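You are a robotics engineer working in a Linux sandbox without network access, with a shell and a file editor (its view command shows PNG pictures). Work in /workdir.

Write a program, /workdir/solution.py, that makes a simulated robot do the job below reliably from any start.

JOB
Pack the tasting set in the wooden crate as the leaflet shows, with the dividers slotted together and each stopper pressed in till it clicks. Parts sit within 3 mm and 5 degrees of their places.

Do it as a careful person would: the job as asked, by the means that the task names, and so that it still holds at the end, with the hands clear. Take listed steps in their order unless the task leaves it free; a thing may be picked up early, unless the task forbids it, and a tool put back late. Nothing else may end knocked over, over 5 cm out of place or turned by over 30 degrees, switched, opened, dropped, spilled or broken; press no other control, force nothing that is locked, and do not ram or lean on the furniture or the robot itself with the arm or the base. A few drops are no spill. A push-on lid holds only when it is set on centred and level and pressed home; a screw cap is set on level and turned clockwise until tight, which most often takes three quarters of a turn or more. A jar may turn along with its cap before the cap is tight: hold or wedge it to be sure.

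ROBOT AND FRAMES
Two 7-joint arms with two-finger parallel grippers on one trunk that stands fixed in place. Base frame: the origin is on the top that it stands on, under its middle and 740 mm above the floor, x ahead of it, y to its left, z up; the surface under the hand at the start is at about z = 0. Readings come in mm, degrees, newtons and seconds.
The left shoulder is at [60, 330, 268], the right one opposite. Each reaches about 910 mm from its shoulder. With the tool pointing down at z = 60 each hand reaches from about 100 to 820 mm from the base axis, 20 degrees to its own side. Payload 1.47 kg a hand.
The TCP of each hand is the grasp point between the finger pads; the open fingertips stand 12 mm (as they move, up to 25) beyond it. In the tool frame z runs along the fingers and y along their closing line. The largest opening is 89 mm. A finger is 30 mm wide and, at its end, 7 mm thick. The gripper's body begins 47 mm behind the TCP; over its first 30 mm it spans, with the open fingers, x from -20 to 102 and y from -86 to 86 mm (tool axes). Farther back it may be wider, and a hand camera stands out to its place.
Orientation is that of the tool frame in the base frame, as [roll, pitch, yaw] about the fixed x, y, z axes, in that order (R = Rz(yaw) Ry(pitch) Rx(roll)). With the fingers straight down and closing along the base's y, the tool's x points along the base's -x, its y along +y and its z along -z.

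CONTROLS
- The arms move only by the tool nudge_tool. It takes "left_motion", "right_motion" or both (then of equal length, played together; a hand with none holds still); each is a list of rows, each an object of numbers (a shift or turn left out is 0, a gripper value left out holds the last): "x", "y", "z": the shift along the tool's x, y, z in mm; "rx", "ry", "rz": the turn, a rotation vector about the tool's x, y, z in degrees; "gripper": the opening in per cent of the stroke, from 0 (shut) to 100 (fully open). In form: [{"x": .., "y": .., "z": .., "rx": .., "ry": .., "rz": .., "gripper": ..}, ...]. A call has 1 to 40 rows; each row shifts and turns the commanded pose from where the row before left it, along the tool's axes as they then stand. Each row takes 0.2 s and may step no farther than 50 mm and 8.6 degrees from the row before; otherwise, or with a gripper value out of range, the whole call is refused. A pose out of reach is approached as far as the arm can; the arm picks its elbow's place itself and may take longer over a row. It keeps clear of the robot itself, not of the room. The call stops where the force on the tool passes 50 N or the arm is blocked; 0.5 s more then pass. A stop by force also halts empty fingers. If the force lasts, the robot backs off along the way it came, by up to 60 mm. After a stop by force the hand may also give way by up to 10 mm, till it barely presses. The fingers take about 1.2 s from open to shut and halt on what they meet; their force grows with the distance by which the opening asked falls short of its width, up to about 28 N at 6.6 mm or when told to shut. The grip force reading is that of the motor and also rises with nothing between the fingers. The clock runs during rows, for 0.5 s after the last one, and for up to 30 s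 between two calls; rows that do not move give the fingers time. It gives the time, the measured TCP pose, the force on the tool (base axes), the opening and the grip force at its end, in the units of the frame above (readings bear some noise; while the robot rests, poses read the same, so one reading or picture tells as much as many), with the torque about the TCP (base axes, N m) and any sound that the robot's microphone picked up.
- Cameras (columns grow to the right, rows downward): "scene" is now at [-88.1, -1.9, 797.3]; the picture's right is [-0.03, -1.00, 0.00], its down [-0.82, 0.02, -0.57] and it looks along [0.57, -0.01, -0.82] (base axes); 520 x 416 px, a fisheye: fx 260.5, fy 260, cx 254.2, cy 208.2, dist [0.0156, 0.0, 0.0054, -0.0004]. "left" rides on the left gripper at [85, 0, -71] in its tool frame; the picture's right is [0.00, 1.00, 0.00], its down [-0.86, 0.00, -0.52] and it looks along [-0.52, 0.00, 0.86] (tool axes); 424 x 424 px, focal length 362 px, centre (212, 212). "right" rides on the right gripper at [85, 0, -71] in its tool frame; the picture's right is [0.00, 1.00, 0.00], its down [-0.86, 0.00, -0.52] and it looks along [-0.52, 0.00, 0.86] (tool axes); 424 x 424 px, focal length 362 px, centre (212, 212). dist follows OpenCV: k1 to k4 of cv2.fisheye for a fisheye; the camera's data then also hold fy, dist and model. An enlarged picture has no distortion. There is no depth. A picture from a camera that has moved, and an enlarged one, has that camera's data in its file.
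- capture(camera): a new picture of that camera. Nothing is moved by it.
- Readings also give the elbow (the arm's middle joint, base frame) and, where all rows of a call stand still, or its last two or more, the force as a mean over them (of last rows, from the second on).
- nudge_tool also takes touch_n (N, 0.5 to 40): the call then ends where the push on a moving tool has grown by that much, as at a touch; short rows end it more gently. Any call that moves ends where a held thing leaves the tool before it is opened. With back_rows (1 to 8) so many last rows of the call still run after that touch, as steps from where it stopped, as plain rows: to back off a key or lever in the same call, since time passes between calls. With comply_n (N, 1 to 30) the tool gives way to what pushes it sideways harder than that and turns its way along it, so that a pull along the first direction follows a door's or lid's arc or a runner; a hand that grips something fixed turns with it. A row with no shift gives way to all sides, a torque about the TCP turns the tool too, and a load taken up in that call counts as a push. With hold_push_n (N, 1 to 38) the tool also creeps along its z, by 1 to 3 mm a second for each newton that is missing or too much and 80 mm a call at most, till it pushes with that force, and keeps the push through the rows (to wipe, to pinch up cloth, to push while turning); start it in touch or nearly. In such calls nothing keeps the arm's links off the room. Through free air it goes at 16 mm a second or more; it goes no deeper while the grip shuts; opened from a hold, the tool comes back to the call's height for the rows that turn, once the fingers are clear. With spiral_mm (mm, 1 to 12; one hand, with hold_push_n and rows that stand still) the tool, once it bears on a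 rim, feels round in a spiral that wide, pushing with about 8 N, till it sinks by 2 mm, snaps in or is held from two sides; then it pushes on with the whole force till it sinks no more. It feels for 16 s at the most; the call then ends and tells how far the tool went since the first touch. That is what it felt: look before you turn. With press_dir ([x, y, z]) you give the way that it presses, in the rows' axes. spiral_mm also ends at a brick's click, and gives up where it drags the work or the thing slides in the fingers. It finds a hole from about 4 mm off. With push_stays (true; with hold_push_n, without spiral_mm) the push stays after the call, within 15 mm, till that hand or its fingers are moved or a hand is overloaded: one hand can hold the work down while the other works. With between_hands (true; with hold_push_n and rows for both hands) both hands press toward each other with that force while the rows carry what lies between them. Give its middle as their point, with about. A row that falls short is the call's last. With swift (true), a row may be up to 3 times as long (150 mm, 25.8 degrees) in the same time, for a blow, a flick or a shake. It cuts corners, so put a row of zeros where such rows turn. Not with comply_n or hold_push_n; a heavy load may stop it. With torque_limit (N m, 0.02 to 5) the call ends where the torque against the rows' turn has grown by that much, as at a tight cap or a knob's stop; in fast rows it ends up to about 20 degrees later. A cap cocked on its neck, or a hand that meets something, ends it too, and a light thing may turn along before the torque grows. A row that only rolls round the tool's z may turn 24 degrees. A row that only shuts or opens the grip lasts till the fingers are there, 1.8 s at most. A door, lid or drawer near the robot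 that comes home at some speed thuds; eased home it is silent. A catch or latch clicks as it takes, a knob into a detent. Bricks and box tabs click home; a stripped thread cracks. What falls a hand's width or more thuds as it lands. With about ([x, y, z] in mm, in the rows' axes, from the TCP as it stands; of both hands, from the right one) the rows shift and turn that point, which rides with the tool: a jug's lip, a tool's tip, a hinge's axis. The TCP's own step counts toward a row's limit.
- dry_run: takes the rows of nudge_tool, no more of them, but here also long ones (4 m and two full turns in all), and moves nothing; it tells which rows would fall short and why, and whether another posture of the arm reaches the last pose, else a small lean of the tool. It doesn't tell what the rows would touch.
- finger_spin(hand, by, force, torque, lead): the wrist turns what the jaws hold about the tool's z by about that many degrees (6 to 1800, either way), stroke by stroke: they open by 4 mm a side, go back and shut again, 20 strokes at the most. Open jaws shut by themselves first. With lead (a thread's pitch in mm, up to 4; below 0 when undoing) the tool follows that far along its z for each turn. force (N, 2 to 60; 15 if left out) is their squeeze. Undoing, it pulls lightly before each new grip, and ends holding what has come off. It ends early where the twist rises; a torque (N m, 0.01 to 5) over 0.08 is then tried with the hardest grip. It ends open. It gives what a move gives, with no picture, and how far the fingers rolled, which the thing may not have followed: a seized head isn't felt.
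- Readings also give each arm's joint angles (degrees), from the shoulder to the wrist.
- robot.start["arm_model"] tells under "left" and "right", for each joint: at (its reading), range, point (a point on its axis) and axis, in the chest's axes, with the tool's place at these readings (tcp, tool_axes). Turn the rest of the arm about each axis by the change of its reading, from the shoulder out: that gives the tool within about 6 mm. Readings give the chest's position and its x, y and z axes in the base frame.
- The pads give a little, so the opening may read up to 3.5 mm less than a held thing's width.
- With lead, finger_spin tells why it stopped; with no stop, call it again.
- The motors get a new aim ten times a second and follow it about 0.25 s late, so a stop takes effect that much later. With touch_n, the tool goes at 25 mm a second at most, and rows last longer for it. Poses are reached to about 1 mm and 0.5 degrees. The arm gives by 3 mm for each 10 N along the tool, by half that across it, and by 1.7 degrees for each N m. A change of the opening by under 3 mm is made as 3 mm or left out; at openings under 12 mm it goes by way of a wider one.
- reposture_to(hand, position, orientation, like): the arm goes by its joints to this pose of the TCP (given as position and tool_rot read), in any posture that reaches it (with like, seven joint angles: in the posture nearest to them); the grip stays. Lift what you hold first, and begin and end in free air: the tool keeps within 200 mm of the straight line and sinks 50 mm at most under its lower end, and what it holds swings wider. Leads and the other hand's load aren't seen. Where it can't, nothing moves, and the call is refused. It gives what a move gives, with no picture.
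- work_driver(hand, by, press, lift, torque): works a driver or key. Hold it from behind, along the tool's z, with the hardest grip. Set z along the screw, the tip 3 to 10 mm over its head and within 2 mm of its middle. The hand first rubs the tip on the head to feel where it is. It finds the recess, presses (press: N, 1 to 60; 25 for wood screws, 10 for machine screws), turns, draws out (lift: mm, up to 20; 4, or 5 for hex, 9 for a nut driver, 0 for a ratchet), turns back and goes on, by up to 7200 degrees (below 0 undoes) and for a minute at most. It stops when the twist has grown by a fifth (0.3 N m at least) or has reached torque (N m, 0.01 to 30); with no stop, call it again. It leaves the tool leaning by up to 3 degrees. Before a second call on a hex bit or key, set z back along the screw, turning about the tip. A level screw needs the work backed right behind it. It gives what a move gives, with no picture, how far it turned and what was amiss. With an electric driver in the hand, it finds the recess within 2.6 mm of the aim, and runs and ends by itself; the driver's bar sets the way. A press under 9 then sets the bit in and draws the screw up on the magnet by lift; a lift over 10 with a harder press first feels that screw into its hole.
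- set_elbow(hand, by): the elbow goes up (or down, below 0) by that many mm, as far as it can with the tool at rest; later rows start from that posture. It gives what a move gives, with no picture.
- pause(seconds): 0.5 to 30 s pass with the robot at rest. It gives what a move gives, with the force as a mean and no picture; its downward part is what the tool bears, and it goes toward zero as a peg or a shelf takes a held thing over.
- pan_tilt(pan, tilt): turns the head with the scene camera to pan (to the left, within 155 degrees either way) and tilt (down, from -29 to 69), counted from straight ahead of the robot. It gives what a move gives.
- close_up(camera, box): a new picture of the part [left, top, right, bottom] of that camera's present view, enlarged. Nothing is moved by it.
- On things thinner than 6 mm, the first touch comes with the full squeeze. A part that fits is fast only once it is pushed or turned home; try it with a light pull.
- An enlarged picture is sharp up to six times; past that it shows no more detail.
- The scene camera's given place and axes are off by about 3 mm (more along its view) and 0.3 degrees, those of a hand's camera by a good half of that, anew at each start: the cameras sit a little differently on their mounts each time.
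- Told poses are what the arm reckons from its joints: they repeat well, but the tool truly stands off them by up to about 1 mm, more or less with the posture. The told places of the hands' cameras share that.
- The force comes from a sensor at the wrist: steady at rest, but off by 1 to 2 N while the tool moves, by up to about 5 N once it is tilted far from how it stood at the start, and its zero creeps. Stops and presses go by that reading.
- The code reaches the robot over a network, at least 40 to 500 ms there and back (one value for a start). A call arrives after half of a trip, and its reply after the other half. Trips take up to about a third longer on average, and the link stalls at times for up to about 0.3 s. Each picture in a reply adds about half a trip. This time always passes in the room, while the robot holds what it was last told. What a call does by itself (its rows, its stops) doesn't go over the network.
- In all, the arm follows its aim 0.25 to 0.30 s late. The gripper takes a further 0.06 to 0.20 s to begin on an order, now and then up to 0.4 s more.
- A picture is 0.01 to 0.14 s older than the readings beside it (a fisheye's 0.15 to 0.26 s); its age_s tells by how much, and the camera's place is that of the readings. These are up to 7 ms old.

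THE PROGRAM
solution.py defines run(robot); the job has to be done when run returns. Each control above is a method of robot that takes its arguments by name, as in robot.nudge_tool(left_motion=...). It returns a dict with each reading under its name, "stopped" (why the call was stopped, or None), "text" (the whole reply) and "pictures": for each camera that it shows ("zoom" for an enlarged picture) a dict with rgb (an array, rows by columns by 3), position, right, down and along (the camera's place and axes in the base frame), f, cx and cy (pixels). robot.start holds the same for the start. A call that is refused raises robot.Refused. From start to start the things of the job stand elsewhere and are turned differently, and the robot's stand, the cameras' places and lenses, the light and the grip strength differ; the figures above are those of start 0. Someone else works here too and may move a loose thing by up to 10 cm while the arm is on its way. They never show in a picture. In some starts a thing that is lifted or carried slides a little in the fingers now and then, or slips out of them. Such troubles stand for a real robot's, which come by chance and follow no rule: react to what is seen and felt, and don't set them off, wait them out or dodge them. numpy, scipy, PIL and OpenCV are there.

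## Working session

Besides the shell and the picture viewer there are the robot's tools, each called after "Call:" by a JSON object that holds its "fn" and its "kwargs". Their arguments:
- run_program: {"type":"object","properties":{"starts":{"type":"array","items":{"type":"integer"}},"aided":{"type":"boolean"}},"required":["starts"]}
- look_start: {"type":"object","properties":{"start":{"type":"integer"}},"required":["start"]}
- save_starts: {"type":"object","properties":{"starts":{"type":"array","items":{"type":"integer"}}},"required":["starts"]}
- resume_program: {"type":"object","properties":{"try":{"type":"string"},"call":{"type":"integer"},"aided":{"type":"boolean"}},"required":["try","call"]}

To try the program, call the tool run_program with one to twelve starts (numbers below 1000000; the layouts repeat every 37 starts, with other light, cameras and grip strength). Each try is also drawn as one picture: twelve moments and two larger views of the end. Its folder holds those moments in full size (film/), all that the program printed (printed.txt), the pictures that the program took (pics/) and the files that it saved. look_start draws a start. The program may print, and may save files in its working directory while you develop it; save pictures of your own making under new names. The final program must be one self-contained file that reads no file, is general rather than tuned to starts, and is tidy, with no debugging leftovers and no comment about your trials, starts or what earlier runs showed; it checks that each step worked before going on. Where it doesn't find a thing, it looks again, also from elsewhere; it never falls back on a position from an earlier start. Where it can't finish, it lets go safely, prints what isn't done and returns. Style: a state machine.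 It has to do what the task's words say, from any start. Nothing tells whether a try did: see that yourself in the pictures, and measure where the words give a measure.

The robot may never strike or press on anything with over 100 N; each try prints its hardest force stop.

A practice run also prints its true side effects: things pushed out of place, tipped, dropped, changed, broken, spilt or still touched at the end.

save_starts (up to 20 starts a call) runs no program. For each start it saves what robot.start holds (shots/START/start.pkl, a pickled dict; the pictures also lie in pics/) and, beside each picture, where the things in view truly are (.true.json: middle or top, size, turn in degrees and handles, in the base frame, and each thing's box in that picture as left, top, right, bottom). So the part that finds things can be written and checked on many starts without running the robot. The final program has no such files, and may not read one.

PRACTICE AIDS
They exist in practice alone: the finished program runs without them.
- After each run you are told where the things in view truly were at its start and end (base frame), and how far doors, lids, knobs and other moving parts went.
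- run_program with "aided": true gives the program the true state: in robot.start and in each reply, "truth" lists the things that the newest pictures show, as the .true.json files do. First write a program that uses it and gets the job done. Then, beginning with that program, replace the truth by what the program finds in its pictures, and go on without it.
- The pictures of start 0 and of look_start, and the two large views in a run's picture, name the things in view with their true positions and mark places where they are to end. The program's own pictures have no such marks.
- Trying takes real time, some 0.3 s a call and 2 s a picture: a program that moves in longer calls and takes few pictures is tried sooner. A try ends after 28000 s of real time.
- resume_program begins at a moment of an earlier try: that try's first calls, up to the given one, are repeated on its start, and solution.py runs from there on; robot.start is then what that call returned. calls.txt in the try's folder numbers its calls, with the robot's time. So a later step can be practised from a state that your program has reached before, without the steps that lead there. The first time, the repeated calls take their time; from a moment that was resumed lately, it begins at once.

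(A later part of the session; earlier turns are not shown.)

View /workdir/tmp/m.png

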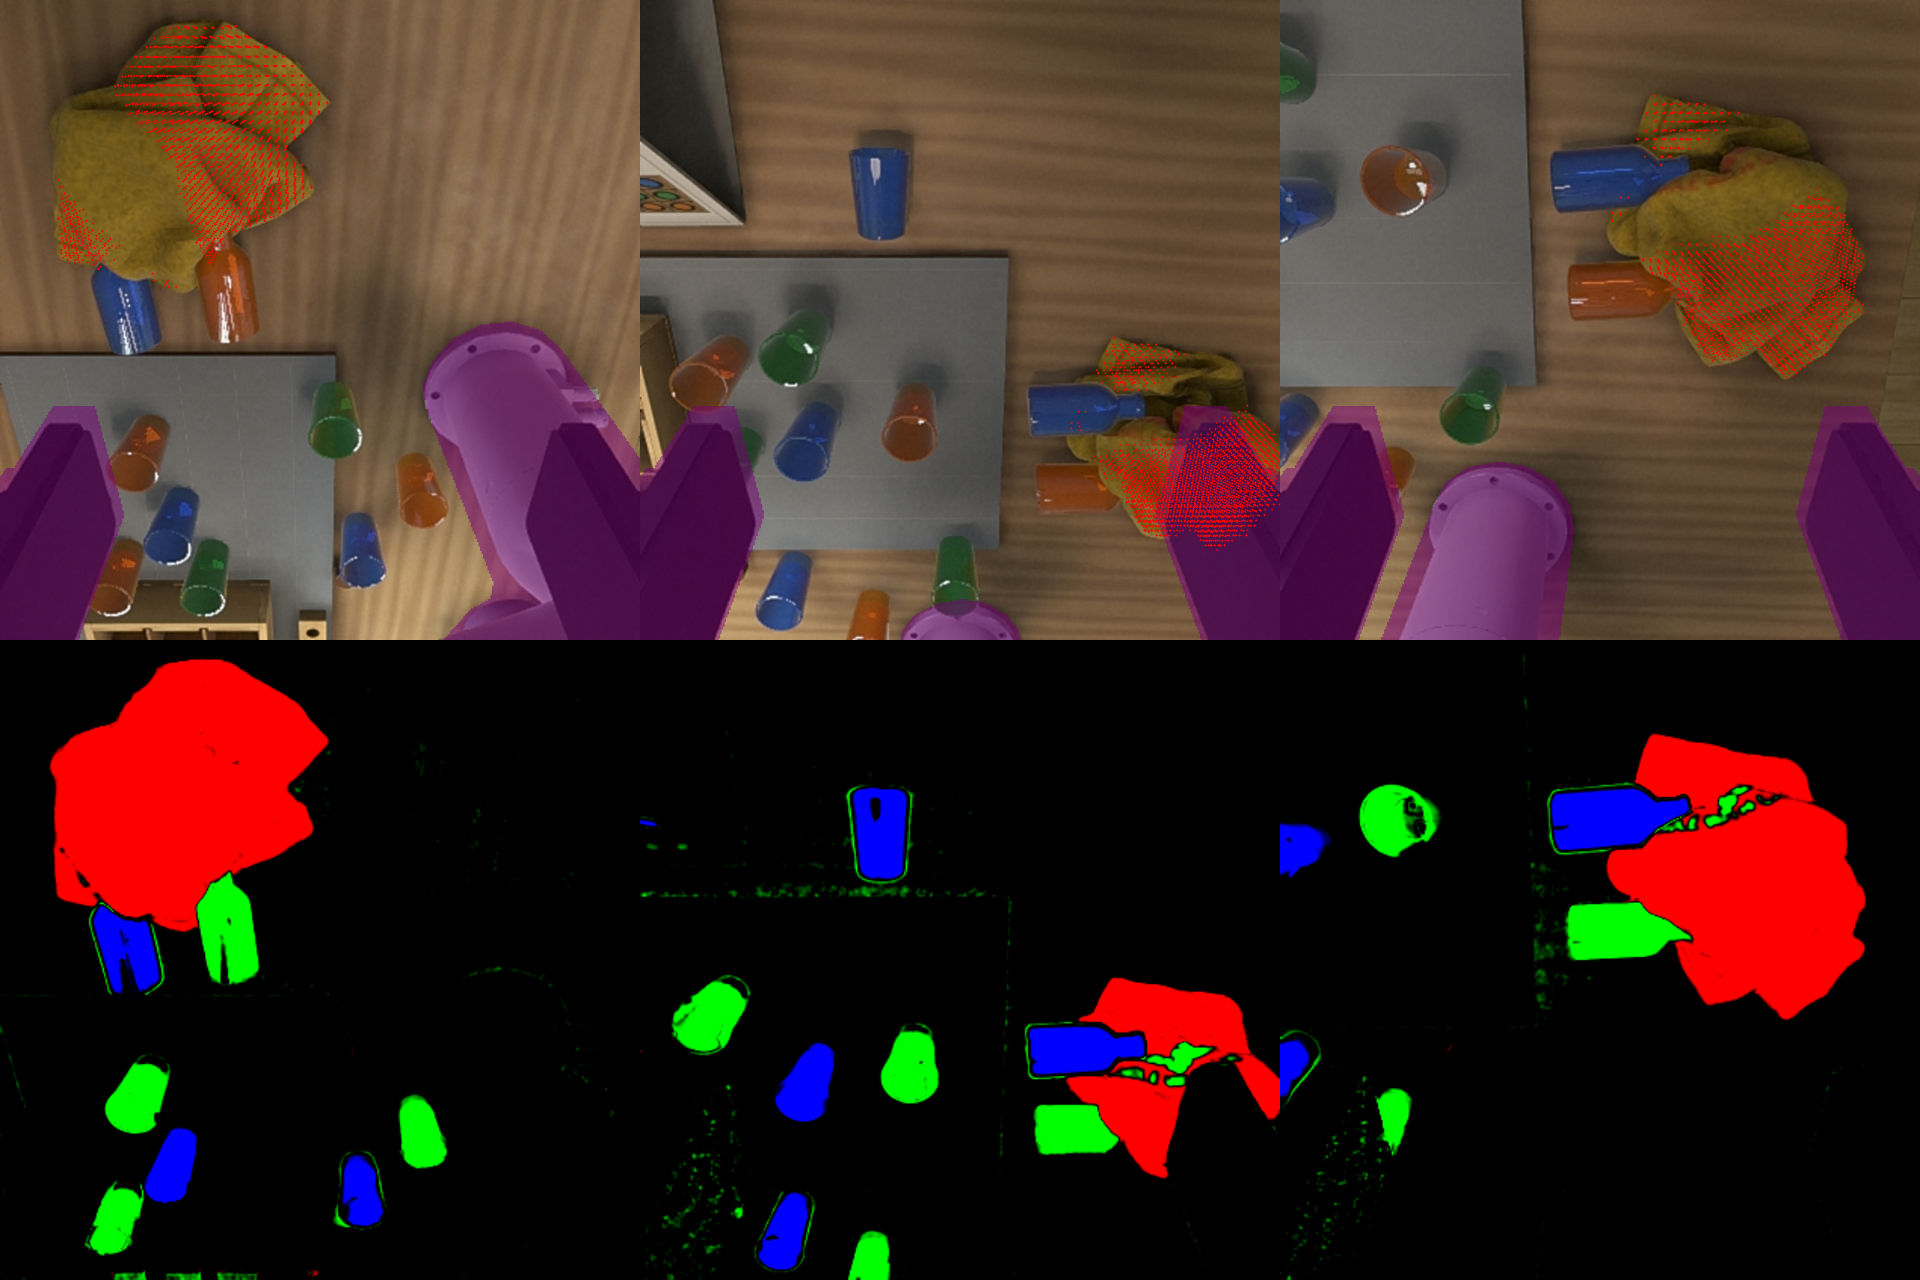

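```bash
cd /workdir && cat tmp/cv.py && grep -n "def find_cloth" -A70 src/g_world.py
```

```text
exec(open('/workdir/dev.py').read())
import json
def load(run,n):
    f=glob.glob('/workdir/runs/%s/pics/%03d_*.json'%(run,n))[0]; d=json.load(open(f)); d['rgb']=np.array(Image.open(f[:-5]+'.png').convert('RGB')); return d
PQ={h:posture(h,PARKED[h].p,PARKED[h].R)[0] for h in SIDE}
def views_of(run,hand_ns,scene_ns,gap=STROKE):
    ps=[load(run,n) for n in hand_ns]; cast=np.median([colour_cast(p['rgb']) for p in ps],0); out=[]
    for p in ps:
        v=View(p,cast); t=v.pose@MOUNT.inverse(); q=posture('right',t.p,t.R)[0]
        hide_robot(v,dict(PQ,right=q),dict(PARKED,right=t),dict(left=STROKE,right=gap),'right'); out.append(v)
    for n in scene_ns:
        p=load(run,n); v=View(p,colour_cast(p['rgb'])); hide_robot(v,PQ,PARKED,dict(left=STROKE,right=STROKE),'scene'); out.append(v)
    return out
if __name__=='__main__':
    V=views_of('051_start270',[429,433,438,443,449,455],[422,423])
    C=find_cloth(V); print(len(C),C.min(0),C.max(0))
    ims=[]
    for v in [V[0],V[1],V[5]]:
        ims.append(cv2.resize(draw(v,C[C[:,2]<30],k=2),(640,640)))
    for v in [V[0],V[1],V[5]]:
        ims.append(cv2.resize(np.uint8(255*np.dstack([v.mask('yellow'),v.mask('orange'),v.mask('blue')])),(640,640)))
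    montage(ims,3,'/workdir/tmp/m.png')
    for z in (9,21,33,45,57):
        print('z',z)
        for y in np.arange(-760,-150,6.0):
            if -520<y<-410: print('%5d '%y+''.join('#' if (np.abs(C-[x,y,z]).max(1)<1).any() else '.' for x in np.arange(252,432,6.0)))
40:def find_cloth(views):
41-    """Points that fill the yellow cloth: those that no view shows as anything else."""
42-    ticks = np.arange(0, 700, 6.0), np.arange(-760, -150, 6.0), np.arange(3, 64, 6.0)
43-    grid = np.stack(np.meshgrid(*ticks), -1).reshape(-1, 3)
44-    yellow = other = 0
45-    for view in views:
46-        cloth = cv2.morphologyEx(view.mask("yellow"), cv2.MORPH_CLOSE, np.ones((9, 9)))
47-        glass = sum(view.mask(name) for name in COLOURS)
48-        yellow = yellow + view.at(cloth * view.free, grid)
49-        other = other + view.at((1 - cloth - glass).clip(0) * view.free, grid)
50-    return grid[(yellow > 1.5) & (other < 0.5)]
51-
52-
53-class World:
54-    """What is known of the things on the table."""
55-
56-    def __init__(self):
57-        self.mat = self.crate = self.stand = self.rack = self.leaflet = flat_pose(5000, 0, 0, 0)    # not seen yet
58-        self.cloth = None
59-        self.other_arm = None                       # as balls, while both arms are over the table
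60-        self.dividers, self.loose = [], []          # dividers and solids still to be packed
61-        self.seated = []                            # the filled ones of DIVIDER_SEATS
62-        self.packed = {}                            # place: the solid in it, in the crate's frame
63-        self.corked, self.pressed = set(), set()    # places of bottles
64-
65-    def contents(self):
66-        solids = {place: solid.moved(self.crate) for place, solid in self.packed.items()}
67-        return [*solids.values()] + [stopper_on(solids[place]) for place in solids if place in self.corked]
68-
69-    def unseen(self):
70-        """The shapes and colours of the solids that are neither packed nor known to lie about."""
71-        wanted = [(place.shape, place.colour) for place in BOTTLE_PLACES + GLASS_PLACES if place not in self.packed]
72-        wanted += [(STOPPER, "brown")] * (len(BOTTLE_PLACES) - len(self.corked))
73-        return Counter(wanted) - Counter((solid.shape, solid.colour) for solid in self.loose)
74-
75-    def free_seats(self):
76-        return [seat for seat in DIVIDER_SEATS if seat not in self.seated]
77-
78-    def missing_lengths(self):
79-        """Of the dividers that are neither seated nor known to stand or lie about."""
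80-        wanted = Counter(seat.length for seat in self.free_seats())
81-        return list((wanted - Counter(other.length for other in self.dividers)).elements())
82-
83-    def hide_known_edges(self, views, but=None):
84-        """Hide in views what might pass for part of a fallen divider: other dividers, and the crate's rim and grid."""
85-        (a, b), (c, d) = CRATE_INSIDE - 2, CRATE_HALF + 2
86-        rim = [box_points(xs, ys, (CRATE_HEIGHT, CRATE_HEIGHT), 300) for side in (1, -1)
87-               for xs, ys in (((side * a, side * c), (-d, d)), ((-c, c), (side * b, side * d)))]
88-        skins = [seat.skin(3.0) for seat in self.seated]
89-        grid = [skin[edge] for skin in skins for edge in (skin[:, 2] > CRATE_HEIGHT - 5, skin[:, 2] < CRATE_FLOOR)]
90-        grid += [seat.pose.out(box_points((x - 5, x + 5), (-2, 2), (20, DIVIDER_HEIGHT), 300))
91-                 for seat in self.seated if seat.length == LONG for x in (-PITCH, 0, PITCH)]
92-        others = [other.skin(4.0 * other.fallen) for other in self.dividers if other is not but]
93-        for view, hull in product(views, [*map(self.crate.out, rim + grid), *others]):
94-            view.hide(hull)
95-        return views
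96-
97-    def places_for(self, solid):
98-        """The free places for a solid, the nearest first; a stopper's are those of the open bottles."""
99-        if solid.shape is STOPPER:
100-            return [place for place in reversed(BOTTLE_PLACES) if place in self.packed and place not in self.corked]
101-        free = [place for place in BOTTLE_PLACES + GLASS_PLACES
102-                if place not in self.packed and (place.shape, place.colour) == (solid.shape, solid.colour)]
103-        return sorted(free, key=lambda place: dist(self.crate.out(place.p), solid.p) > PITCH / 2)
104-
105-    def ground(self, points, upright=True):
106-        """The height of what a thing would rest on at these places; only upright ones go into holes and cells."""
107-        flat = points * [1, 1, 0]
108-
109-        def on(pose, half):
110-            return (np.abs(pose.into(flat)[..., :2]) < half).all(-1)
```

```bash
cd /workdir && cat src/b_view.py
```

```text
# ---------------------------------------------------------------- pictures

WOOD_HUE = np.array([0.22, -0.38])      # log(R/G) and log(B/G) of the table top in white light
COLOURS = ("orange", "green", "blue")   # the crate's rows, from the front
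# How brightness and hue change wherever such a colour lies over any background.
TINTS = {"orange": (-0.15, 1.0, 0.0), "green": (-0.15, -0.9, -0.3),
         "blue": (-0.15, -0.5, 0.7), "brown": (-0.5, 0.6, 0.3)}


def ramp(value, low, high):
    return np.clip((value - low) / (high - low), 0, 1)


def log_colour(rgb, blur):
    """Channels: brightness, log(R/G), log(B/G)."""
    L = np.log(cv2.GaussianBlur(rgb.astype(np.float32), (0, 0), blur) + 6)
    return np.dstack([L.mean(2), L[..., 0] - L[..., 1], L[..., 2] - L[..., 1]])


def colour_cast(rgb):
    """How far the table's colour in a picture is from its colour in white light."""
    hue = log_colour(rgb, 2.0)[..., 1:].reshape(-1, 2)
    centre = WOOD_HUE
    for reach in (0.22, 0.15, 0.1, 0.1):
        near = np.linalg.norm(hue - centre, axis=1) < reach
        if near.sum() > 500:
            centre = np.median(hue[near], axis=0)
    return centre - WOOD_HUE


class View:
    """A picture with its camera; maps of it are worked out when they are needed, and kept for a while."""

    def __init__(self, picture, cast=(0.0, 0.0)):
        self.rgb, self.cast = picture["rgb"], np.float32(cast)
        self.pose = Pose(np.array(picture["position"], float),
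                         np.column_stack([picture["right"], picture["down"], picture["along"]]))
        self.f, self.centre = picture["f"], np.array([picture["cx"], picture["cy"]], float)
        self.fisheye = picture["dist"] if picture.get("model") == "fisheye" else None
        self.free = np.ones(self.rgb.shape[:2], np.float32)    # 0 where the robot hides the view

    def project(self, points):
        q = self.pose.into(points)
        if self.fisheye is None:
            return self.centre + self.f * q[..., :2] / np.maximum(q[..., 2:], 1.0)
        r = np.linalg.norm(q[..., :2], axis=-1, keepdims=True)
        angle = np.arctan2(r, q[..., 2:])
        angle = angle * (1 + sum(k * angle ** (2 * i + 2) for i, k in enumerate(self.fisheye)))
        return self.centre + self.f * angle * q[..., :2] / np.maximum(r, 1e-9)

    def pixel_size(self, point):
        return max(self.pose.into(point)[2], 1.0) / self.f

    @staticmethod
    def read(image, pixels, border=cv2.BORDER_CONSTANT):
        """The image's values at pixels (..., 2), interpolated."""
        flat = np.float32(pixels).reshape(-1, 2) - 0.5
        padded = np.pad(flat, ((0, -len(flat) % 1024), (0, 0))).reshape(-1, 1024, 2)
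        values = cv2.remap(image, padded, None, cv2.INTER_LINEAR, borderMode=border)
        return values.reshape((-1,) + image.shape[2:])[:len(flat)].reshape(pixels.shape[:-1] + image.shape[2:])

    def at(self, image, points):
        return self.read(image, self.project(points))

    @lru_cache(32)
    def colour(self, blur):
        return log_colour(self.rgb, blur) - np.float32([0, *self.cast])

    @lru_cache(20)
    def greyness(self, blur):
        _, red, blue = cv2.split(self.colour(0.8))
        return cv2.GaussianBlur(ramp(blue - red, -0.45, -0.28), (0, 0), blur)

    @lru_cache(64)
    def mask(self, name):
        """How much each pixel (0 to 1) looks like that material."""
        light, red, blue = cv2.split(self.colour(0.8))
        if name == "blue":
            return ramp(blue - 0.6 * red, 0.17, 0.37) * ramp(blue, 0.1, 0.2) * ramp(light, 3.0, 3.3)
        if name == "green":
            return ramp(np.minimum(-red - 0.6 * blue - 0.1, -2 * red + 0.05), 0.08, 0.3) * ramp(-blue, -0.05, 0.1)
        if name == "orange":
            return ramp(np.maximum(red + blue, red - 0.48), -0.08, 0.0) * ramp(red, 0.1, 0.2) * ramp(-blue, 0.05, 0.15)
        if name == "brown":
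            around = cv2.resize(cv2.medianBlur(np.uint8(40 * light[::4, ::4]), 25), light.shape[::-1]) / np.float32(40)
            return (ramp(red + blue + 0.3 * np.clip(around - light - 0.2, 0, 0.7), -0.06, 0.01)
                    * ramp(red, 0.06, 0.13) * ramp(-red, -0.6, -0.5) * ramp(-blue, -0.05, 0.03))
        if name == "cork":
            detail = np.abs(log_colour(self.rgb, 0.5) - log_colour(self.rgb, 1.6))[..., 0]
            speckle = cv2.GaussianBlur(detail, (0, 0), 1.5)
            return ramp(speckle - np.median(speckle), 0.005, 0.06)
        return ramp(-blue, 0.6, 0.75) * ramp(-red, -0.36, -0.28) * ramp(red, -0.02, 0.06)    # yellow

    def sees(self, points):
        return self.at(self.free, points)

    def hide(self, points):
        """Mark the convex hull of these points as hidden."""
        points = points[self.pose.into(points)[:, 2] > 15]
        if len(points) > 2:
            corners = np.clip(self.project(points), -3000, 3000).astype(np.int32)
            cv2.fillConvexPoly(self.free, cv2.convexHull(corners), 0.0)

    def steps(self, image, points, normals, reach):
        """The image's step, from outside to inside, across edges at points with outward normals."""
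        here = self.project(points)
        across = reach * unit(self.project(points + 0.5 * normals) - here)
        step = (self.read(image, here - across, cv2.BORDER_REPLICATE)
                - self.read(image, here + across, cv2.BORDER_REPLICATE))
        seen = self.read(self.free, here)
        return step * (seen[..., None] if image.ndim == 3 else seen)


def line(a, b, normal, spacing):
    """Rows of a point and its outward normal along an edge from a to b."""
    a, b = np.array(a, float), np.array(b, float)
    count = max(2, round(dist(a, b) / spacing))
    points = a + np.outer((np.arange(count) + 0.5) / count, b - a)
    return np.hstack([points, np.tile(np.array(normal, float), (count, 1))])


def mirrored(edges, axis):
    flip = np.ones(6)
    flip[[axis, axis + 3]] = -1
    return np.vstack([edges, edges * flip])


def placed(edges, p, R):
    """Edge points and normals for a batch of poses."""
    return edges[:, :3] @ R.swapaxes(-1, -2) + p[..., None, :], edges[:, 3:] @ R.swapaxes(-1, -2)


def soft(step, scale):
    """A step, levelled off so that a few strong edges don't outweigh the rest."""
    return step / (np.abs(step) + scale)


def strength(step, scale=0.25):
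    """The levelled size of a colour step."""
    return soft(np.sqrt(step[..., 0] ** 2 + 4 * (step[..., 1] ** 2 + step[..., 2] ** 2)), scale)
```

```bash
cd /workdir && cat src/g_world.py | sed -n 1,40p && sed -n 105,260p src/g_world.py
```

```text
# ---------------------------------------------------------------- the table as a whole

def place(shape, colour, column):
    """Where a solid is to end, in the crate's frame."""
    x, y = (column - 1.5) * PITCH, (COLOURS.index(colour) - 1) * PITCH
    return Solid(shape, colour, np.array([x, y, CRATE_FLOOR + shape.half]), Z)


def stopper_on(bottle, pressed=False):
    """A stopper in the bottle's mouth; it stands a little proud till it is pressed in."""
    return Solid(STOPPER, "brown", bottle.along(BOTTLE.half + STOPPER.half - CORK_LENGTH + (not pressed)), bottle.axis)


BOTTLE_PLACES = [place(BOTTLE, colour, 0) for colour in COLOURS]
GLASS_PLACES = [place(GLASS, colour, column) for colour in COLOURS for column in (1, 2, 3)]
TABLE = ((-60, -620), (690, 420))
WALL_X = 700.0
ARM_POSTS = ((68, 18), (64, 330))       # radius and height of each arm's foot and post
AMPLE = 15.0        # more room than this makes no difference
CELL_PLAY = 13.0    # no solid in a cell is farther than this from its middle


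def block_distance(pose, half, height, points):
    return box_distance(pose.into(points), np.append(half, height))


def rod_distance(a, b, radius, points):
    a, b = np.array(a, float), np.array(b, float)
    part = ((points - a) @ (b - a) / dist(a, b) ** 2).clip(0, 1)
    return np.linalg.norm(points - a - part[..., None] * (b - a), axis=-1) - radius


def post_distance(x, y, radius, height, points):
    side, top = np.hypot(points[..., 0] - x, points[..., 1] - y) - radius, points[..., 2] - height
    return np.hypot(side.clip(0), top.clip(0)) + np.maximum(side, top).clip(None, 0)


def find_cloth(views):
    def ground(self, points, upright=True):
        """The height of what a thing would rest on at these places; only upright ones go into holes and cells."""
        flat = points * [1, 1, 0]

        def on(pose, half):
            return (np.abs(pose.into(flat)[..., :2]) < half).all(-1)
        in_hole = np.linalg.norm(flat[..., None, :2] - stand_holes(self.stand)[:, :2], axis=-1).min(-1) < 13
        levels = [(in_hole & upright, MAT_TOP + STAND_HEIGHT - CORK_LENGTH + 1),
                  (on(self.stand, STAND_HALF), MAT_TOP + STAND_HEIGHT),
                  (on(self.crate, CRATE_INSIDE), FLOOR if upright else RIM - 1),
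                  (on(self.mat, MAT_HALF), MAT_TOP)]
        return np.select(*zip(*levels), 0.0)

    def wood_distance(self, points):
        """From the crate and the stand. Once its cells are complete, the crate counts as a block."""
        crate = block_distance(self.crate, CRATE_HALF, CRATE_HEIGHT, points)
        if self.free_seats() and (inside := crate < AMPLE).any():
            local = self.crate.into(points[inside])
            hollow = box_distance(local - (CRATE_FLOOR + 100) * Z, np.append(CRATE_INSIDE, 100))
            crate[inside] = np.minimum.reduce([np.maximum(crate[inside], -hollow)]
                                              + [seat.distance(local) for seat in self.seated])
        return np.minimum(crate, block_distance(self.stand, STAND_HALF, STAND_HEIGHT, points))

    def rack_distance(self, points):
        return box_distance(np.abs(self.rack.into(points)) - RAIL_OFFSET * X, np.append(RAIL_HALF, RAIL_HEIGHT))

    def firm_distance(self, points):
        return np.minimum.reduce([points[..., 2], block_distance(self.mat, MAT_HALF, MAT_TOP, points),
                                  self.wood_distance(points)])

    def support_distance(self, points):
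        """From all that a fallen divider may rest on."""
        return np.minimum.reduce([self.firm_distance(points), self.rack_distance(points)]
                                 + [other.distance(points) for other in self.dividers])

    def room(self, centres, radii, without=None, enough=AMPLE):
        """How far balls are from everything but the table, the mat, the crate and the stand."""
        x, y, z = np.moveaxis(self.leaflet.into(centres), -1, 0)
        leaflet = np.maximum.reduce([np.abs(x) - LEAFLET_HALF_WIDTH - 3, z * LEAFLET_UP[1] - y * LEAFLET_UP[2] - 3,
                                     y - 190, z - LEAFLET_LENGTH * LEAFLET_UP[2] - 5])
        room = np.minimum.reduce(
            [leaflet, WALL_X - centres[..., 0], self.rack_distance(centres),
             post_distance(0, 0, 53, 57, centres), box_distance(centres - [0, 0, 104], np.array([80, 30, 12])),
             rod_distance((-20, 0, 60), (-130, 0, 750), 33, centres)]
            + [post_distance(*shoulder(hand)[:2], *size, centres) for hand, size in product(SIDE, ARM_POSTS)]) - radii
        if self.other_arm is not None:
            for *centre, radius in self.other_arm:
                room = np.minimum(room, np.linalg.norm(centres - centre, axis=-1) - radii - radius)
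        radii = np.broadcast_to(radii, room.shape)
        low = centres[..., 2] - radii < 130 + enough
        points, sizes, nearest = centres[low], radii[low], room[low]
        for thing in self.dividers + self.loose + self.contents():
            if without is None or dist(thing.p[:2], without.p[:2]) > CELL_PLAY:
                extent = 125 if isinstance(thing, Divider) else 55
                near = np.linalg.norm(points - thing.p, axis=-1) - sizes < enough + extent
                if near.any():
                    nearest[near] = np.minimum(nearest[near], thing.distance(points[near]) - sizes[near])
        if self.cloth is not None:
            least, most = self.cloth.mins, self.cloth.maxes
            near = box_distance(points - (least + most) / 2, (most - least) / 2) - sizes < enough
            nearest[near] = np.minimum(nearest[near], self.cloth.query(points[near])[0] - sizes[near])
        room[low] = nearest
        return room.clip(None, enough)

    def clearance(self, centres, radii, without=None):
        """The least room of each set of balls. Flat, firm things are known well, so less room is needed there."""
        return np.minimum(4 * (self.firm_distance(centres) - radii - 1.2), self.room(centres, radii, without)).min(-1)

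    def spots(self, without, count, shun=None):
        """Free, level places on which a thing can be set down, away from the one to shun."""
        grid = np.stack(np.meshgrid(np.arange(140, 620, 15.0), np.arange(-520, 420, 15.0), [0.0]), -1).reshape(-1, 3)
        grid[:, 2] = self.ground(grid)
        around = np.vstack([radius * heading(np.arange(24) * math.pi / 12) for radius in (25, 50)])
        level = np.ptp(self.ground(grid[:, None] + around), axis=1) < 1
        room = np.minimum(self.room(grid + 15 * Z, 0.0, without, 100.0), self.wood_distance(grid))
        merit = np.where(level & (room > 45), room - 0.1 * np.linalg.norm(grid - [330, -200, 0], axis=1), -np.inf)
        if shun is not None:
            merit[np.linalg.norm(grid - shun.p, axis=1) < 200] = -np.inf
        spots = []
        while len(spots) < count and merit.max() > -np.inf:
            spots.append(grid[merit.argmax()])
            merit[np.linalg.norm(grid - spots[-1], axis=1) < 100] = -np.inf
        return spots

    def skyline(self):
        """A height that no loose thing reaches, wherever someone may have put it."""
        return max([RIM] + [MAT_TOP + 2 * solid.shape.half for solid in self.loose]) + 8
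```

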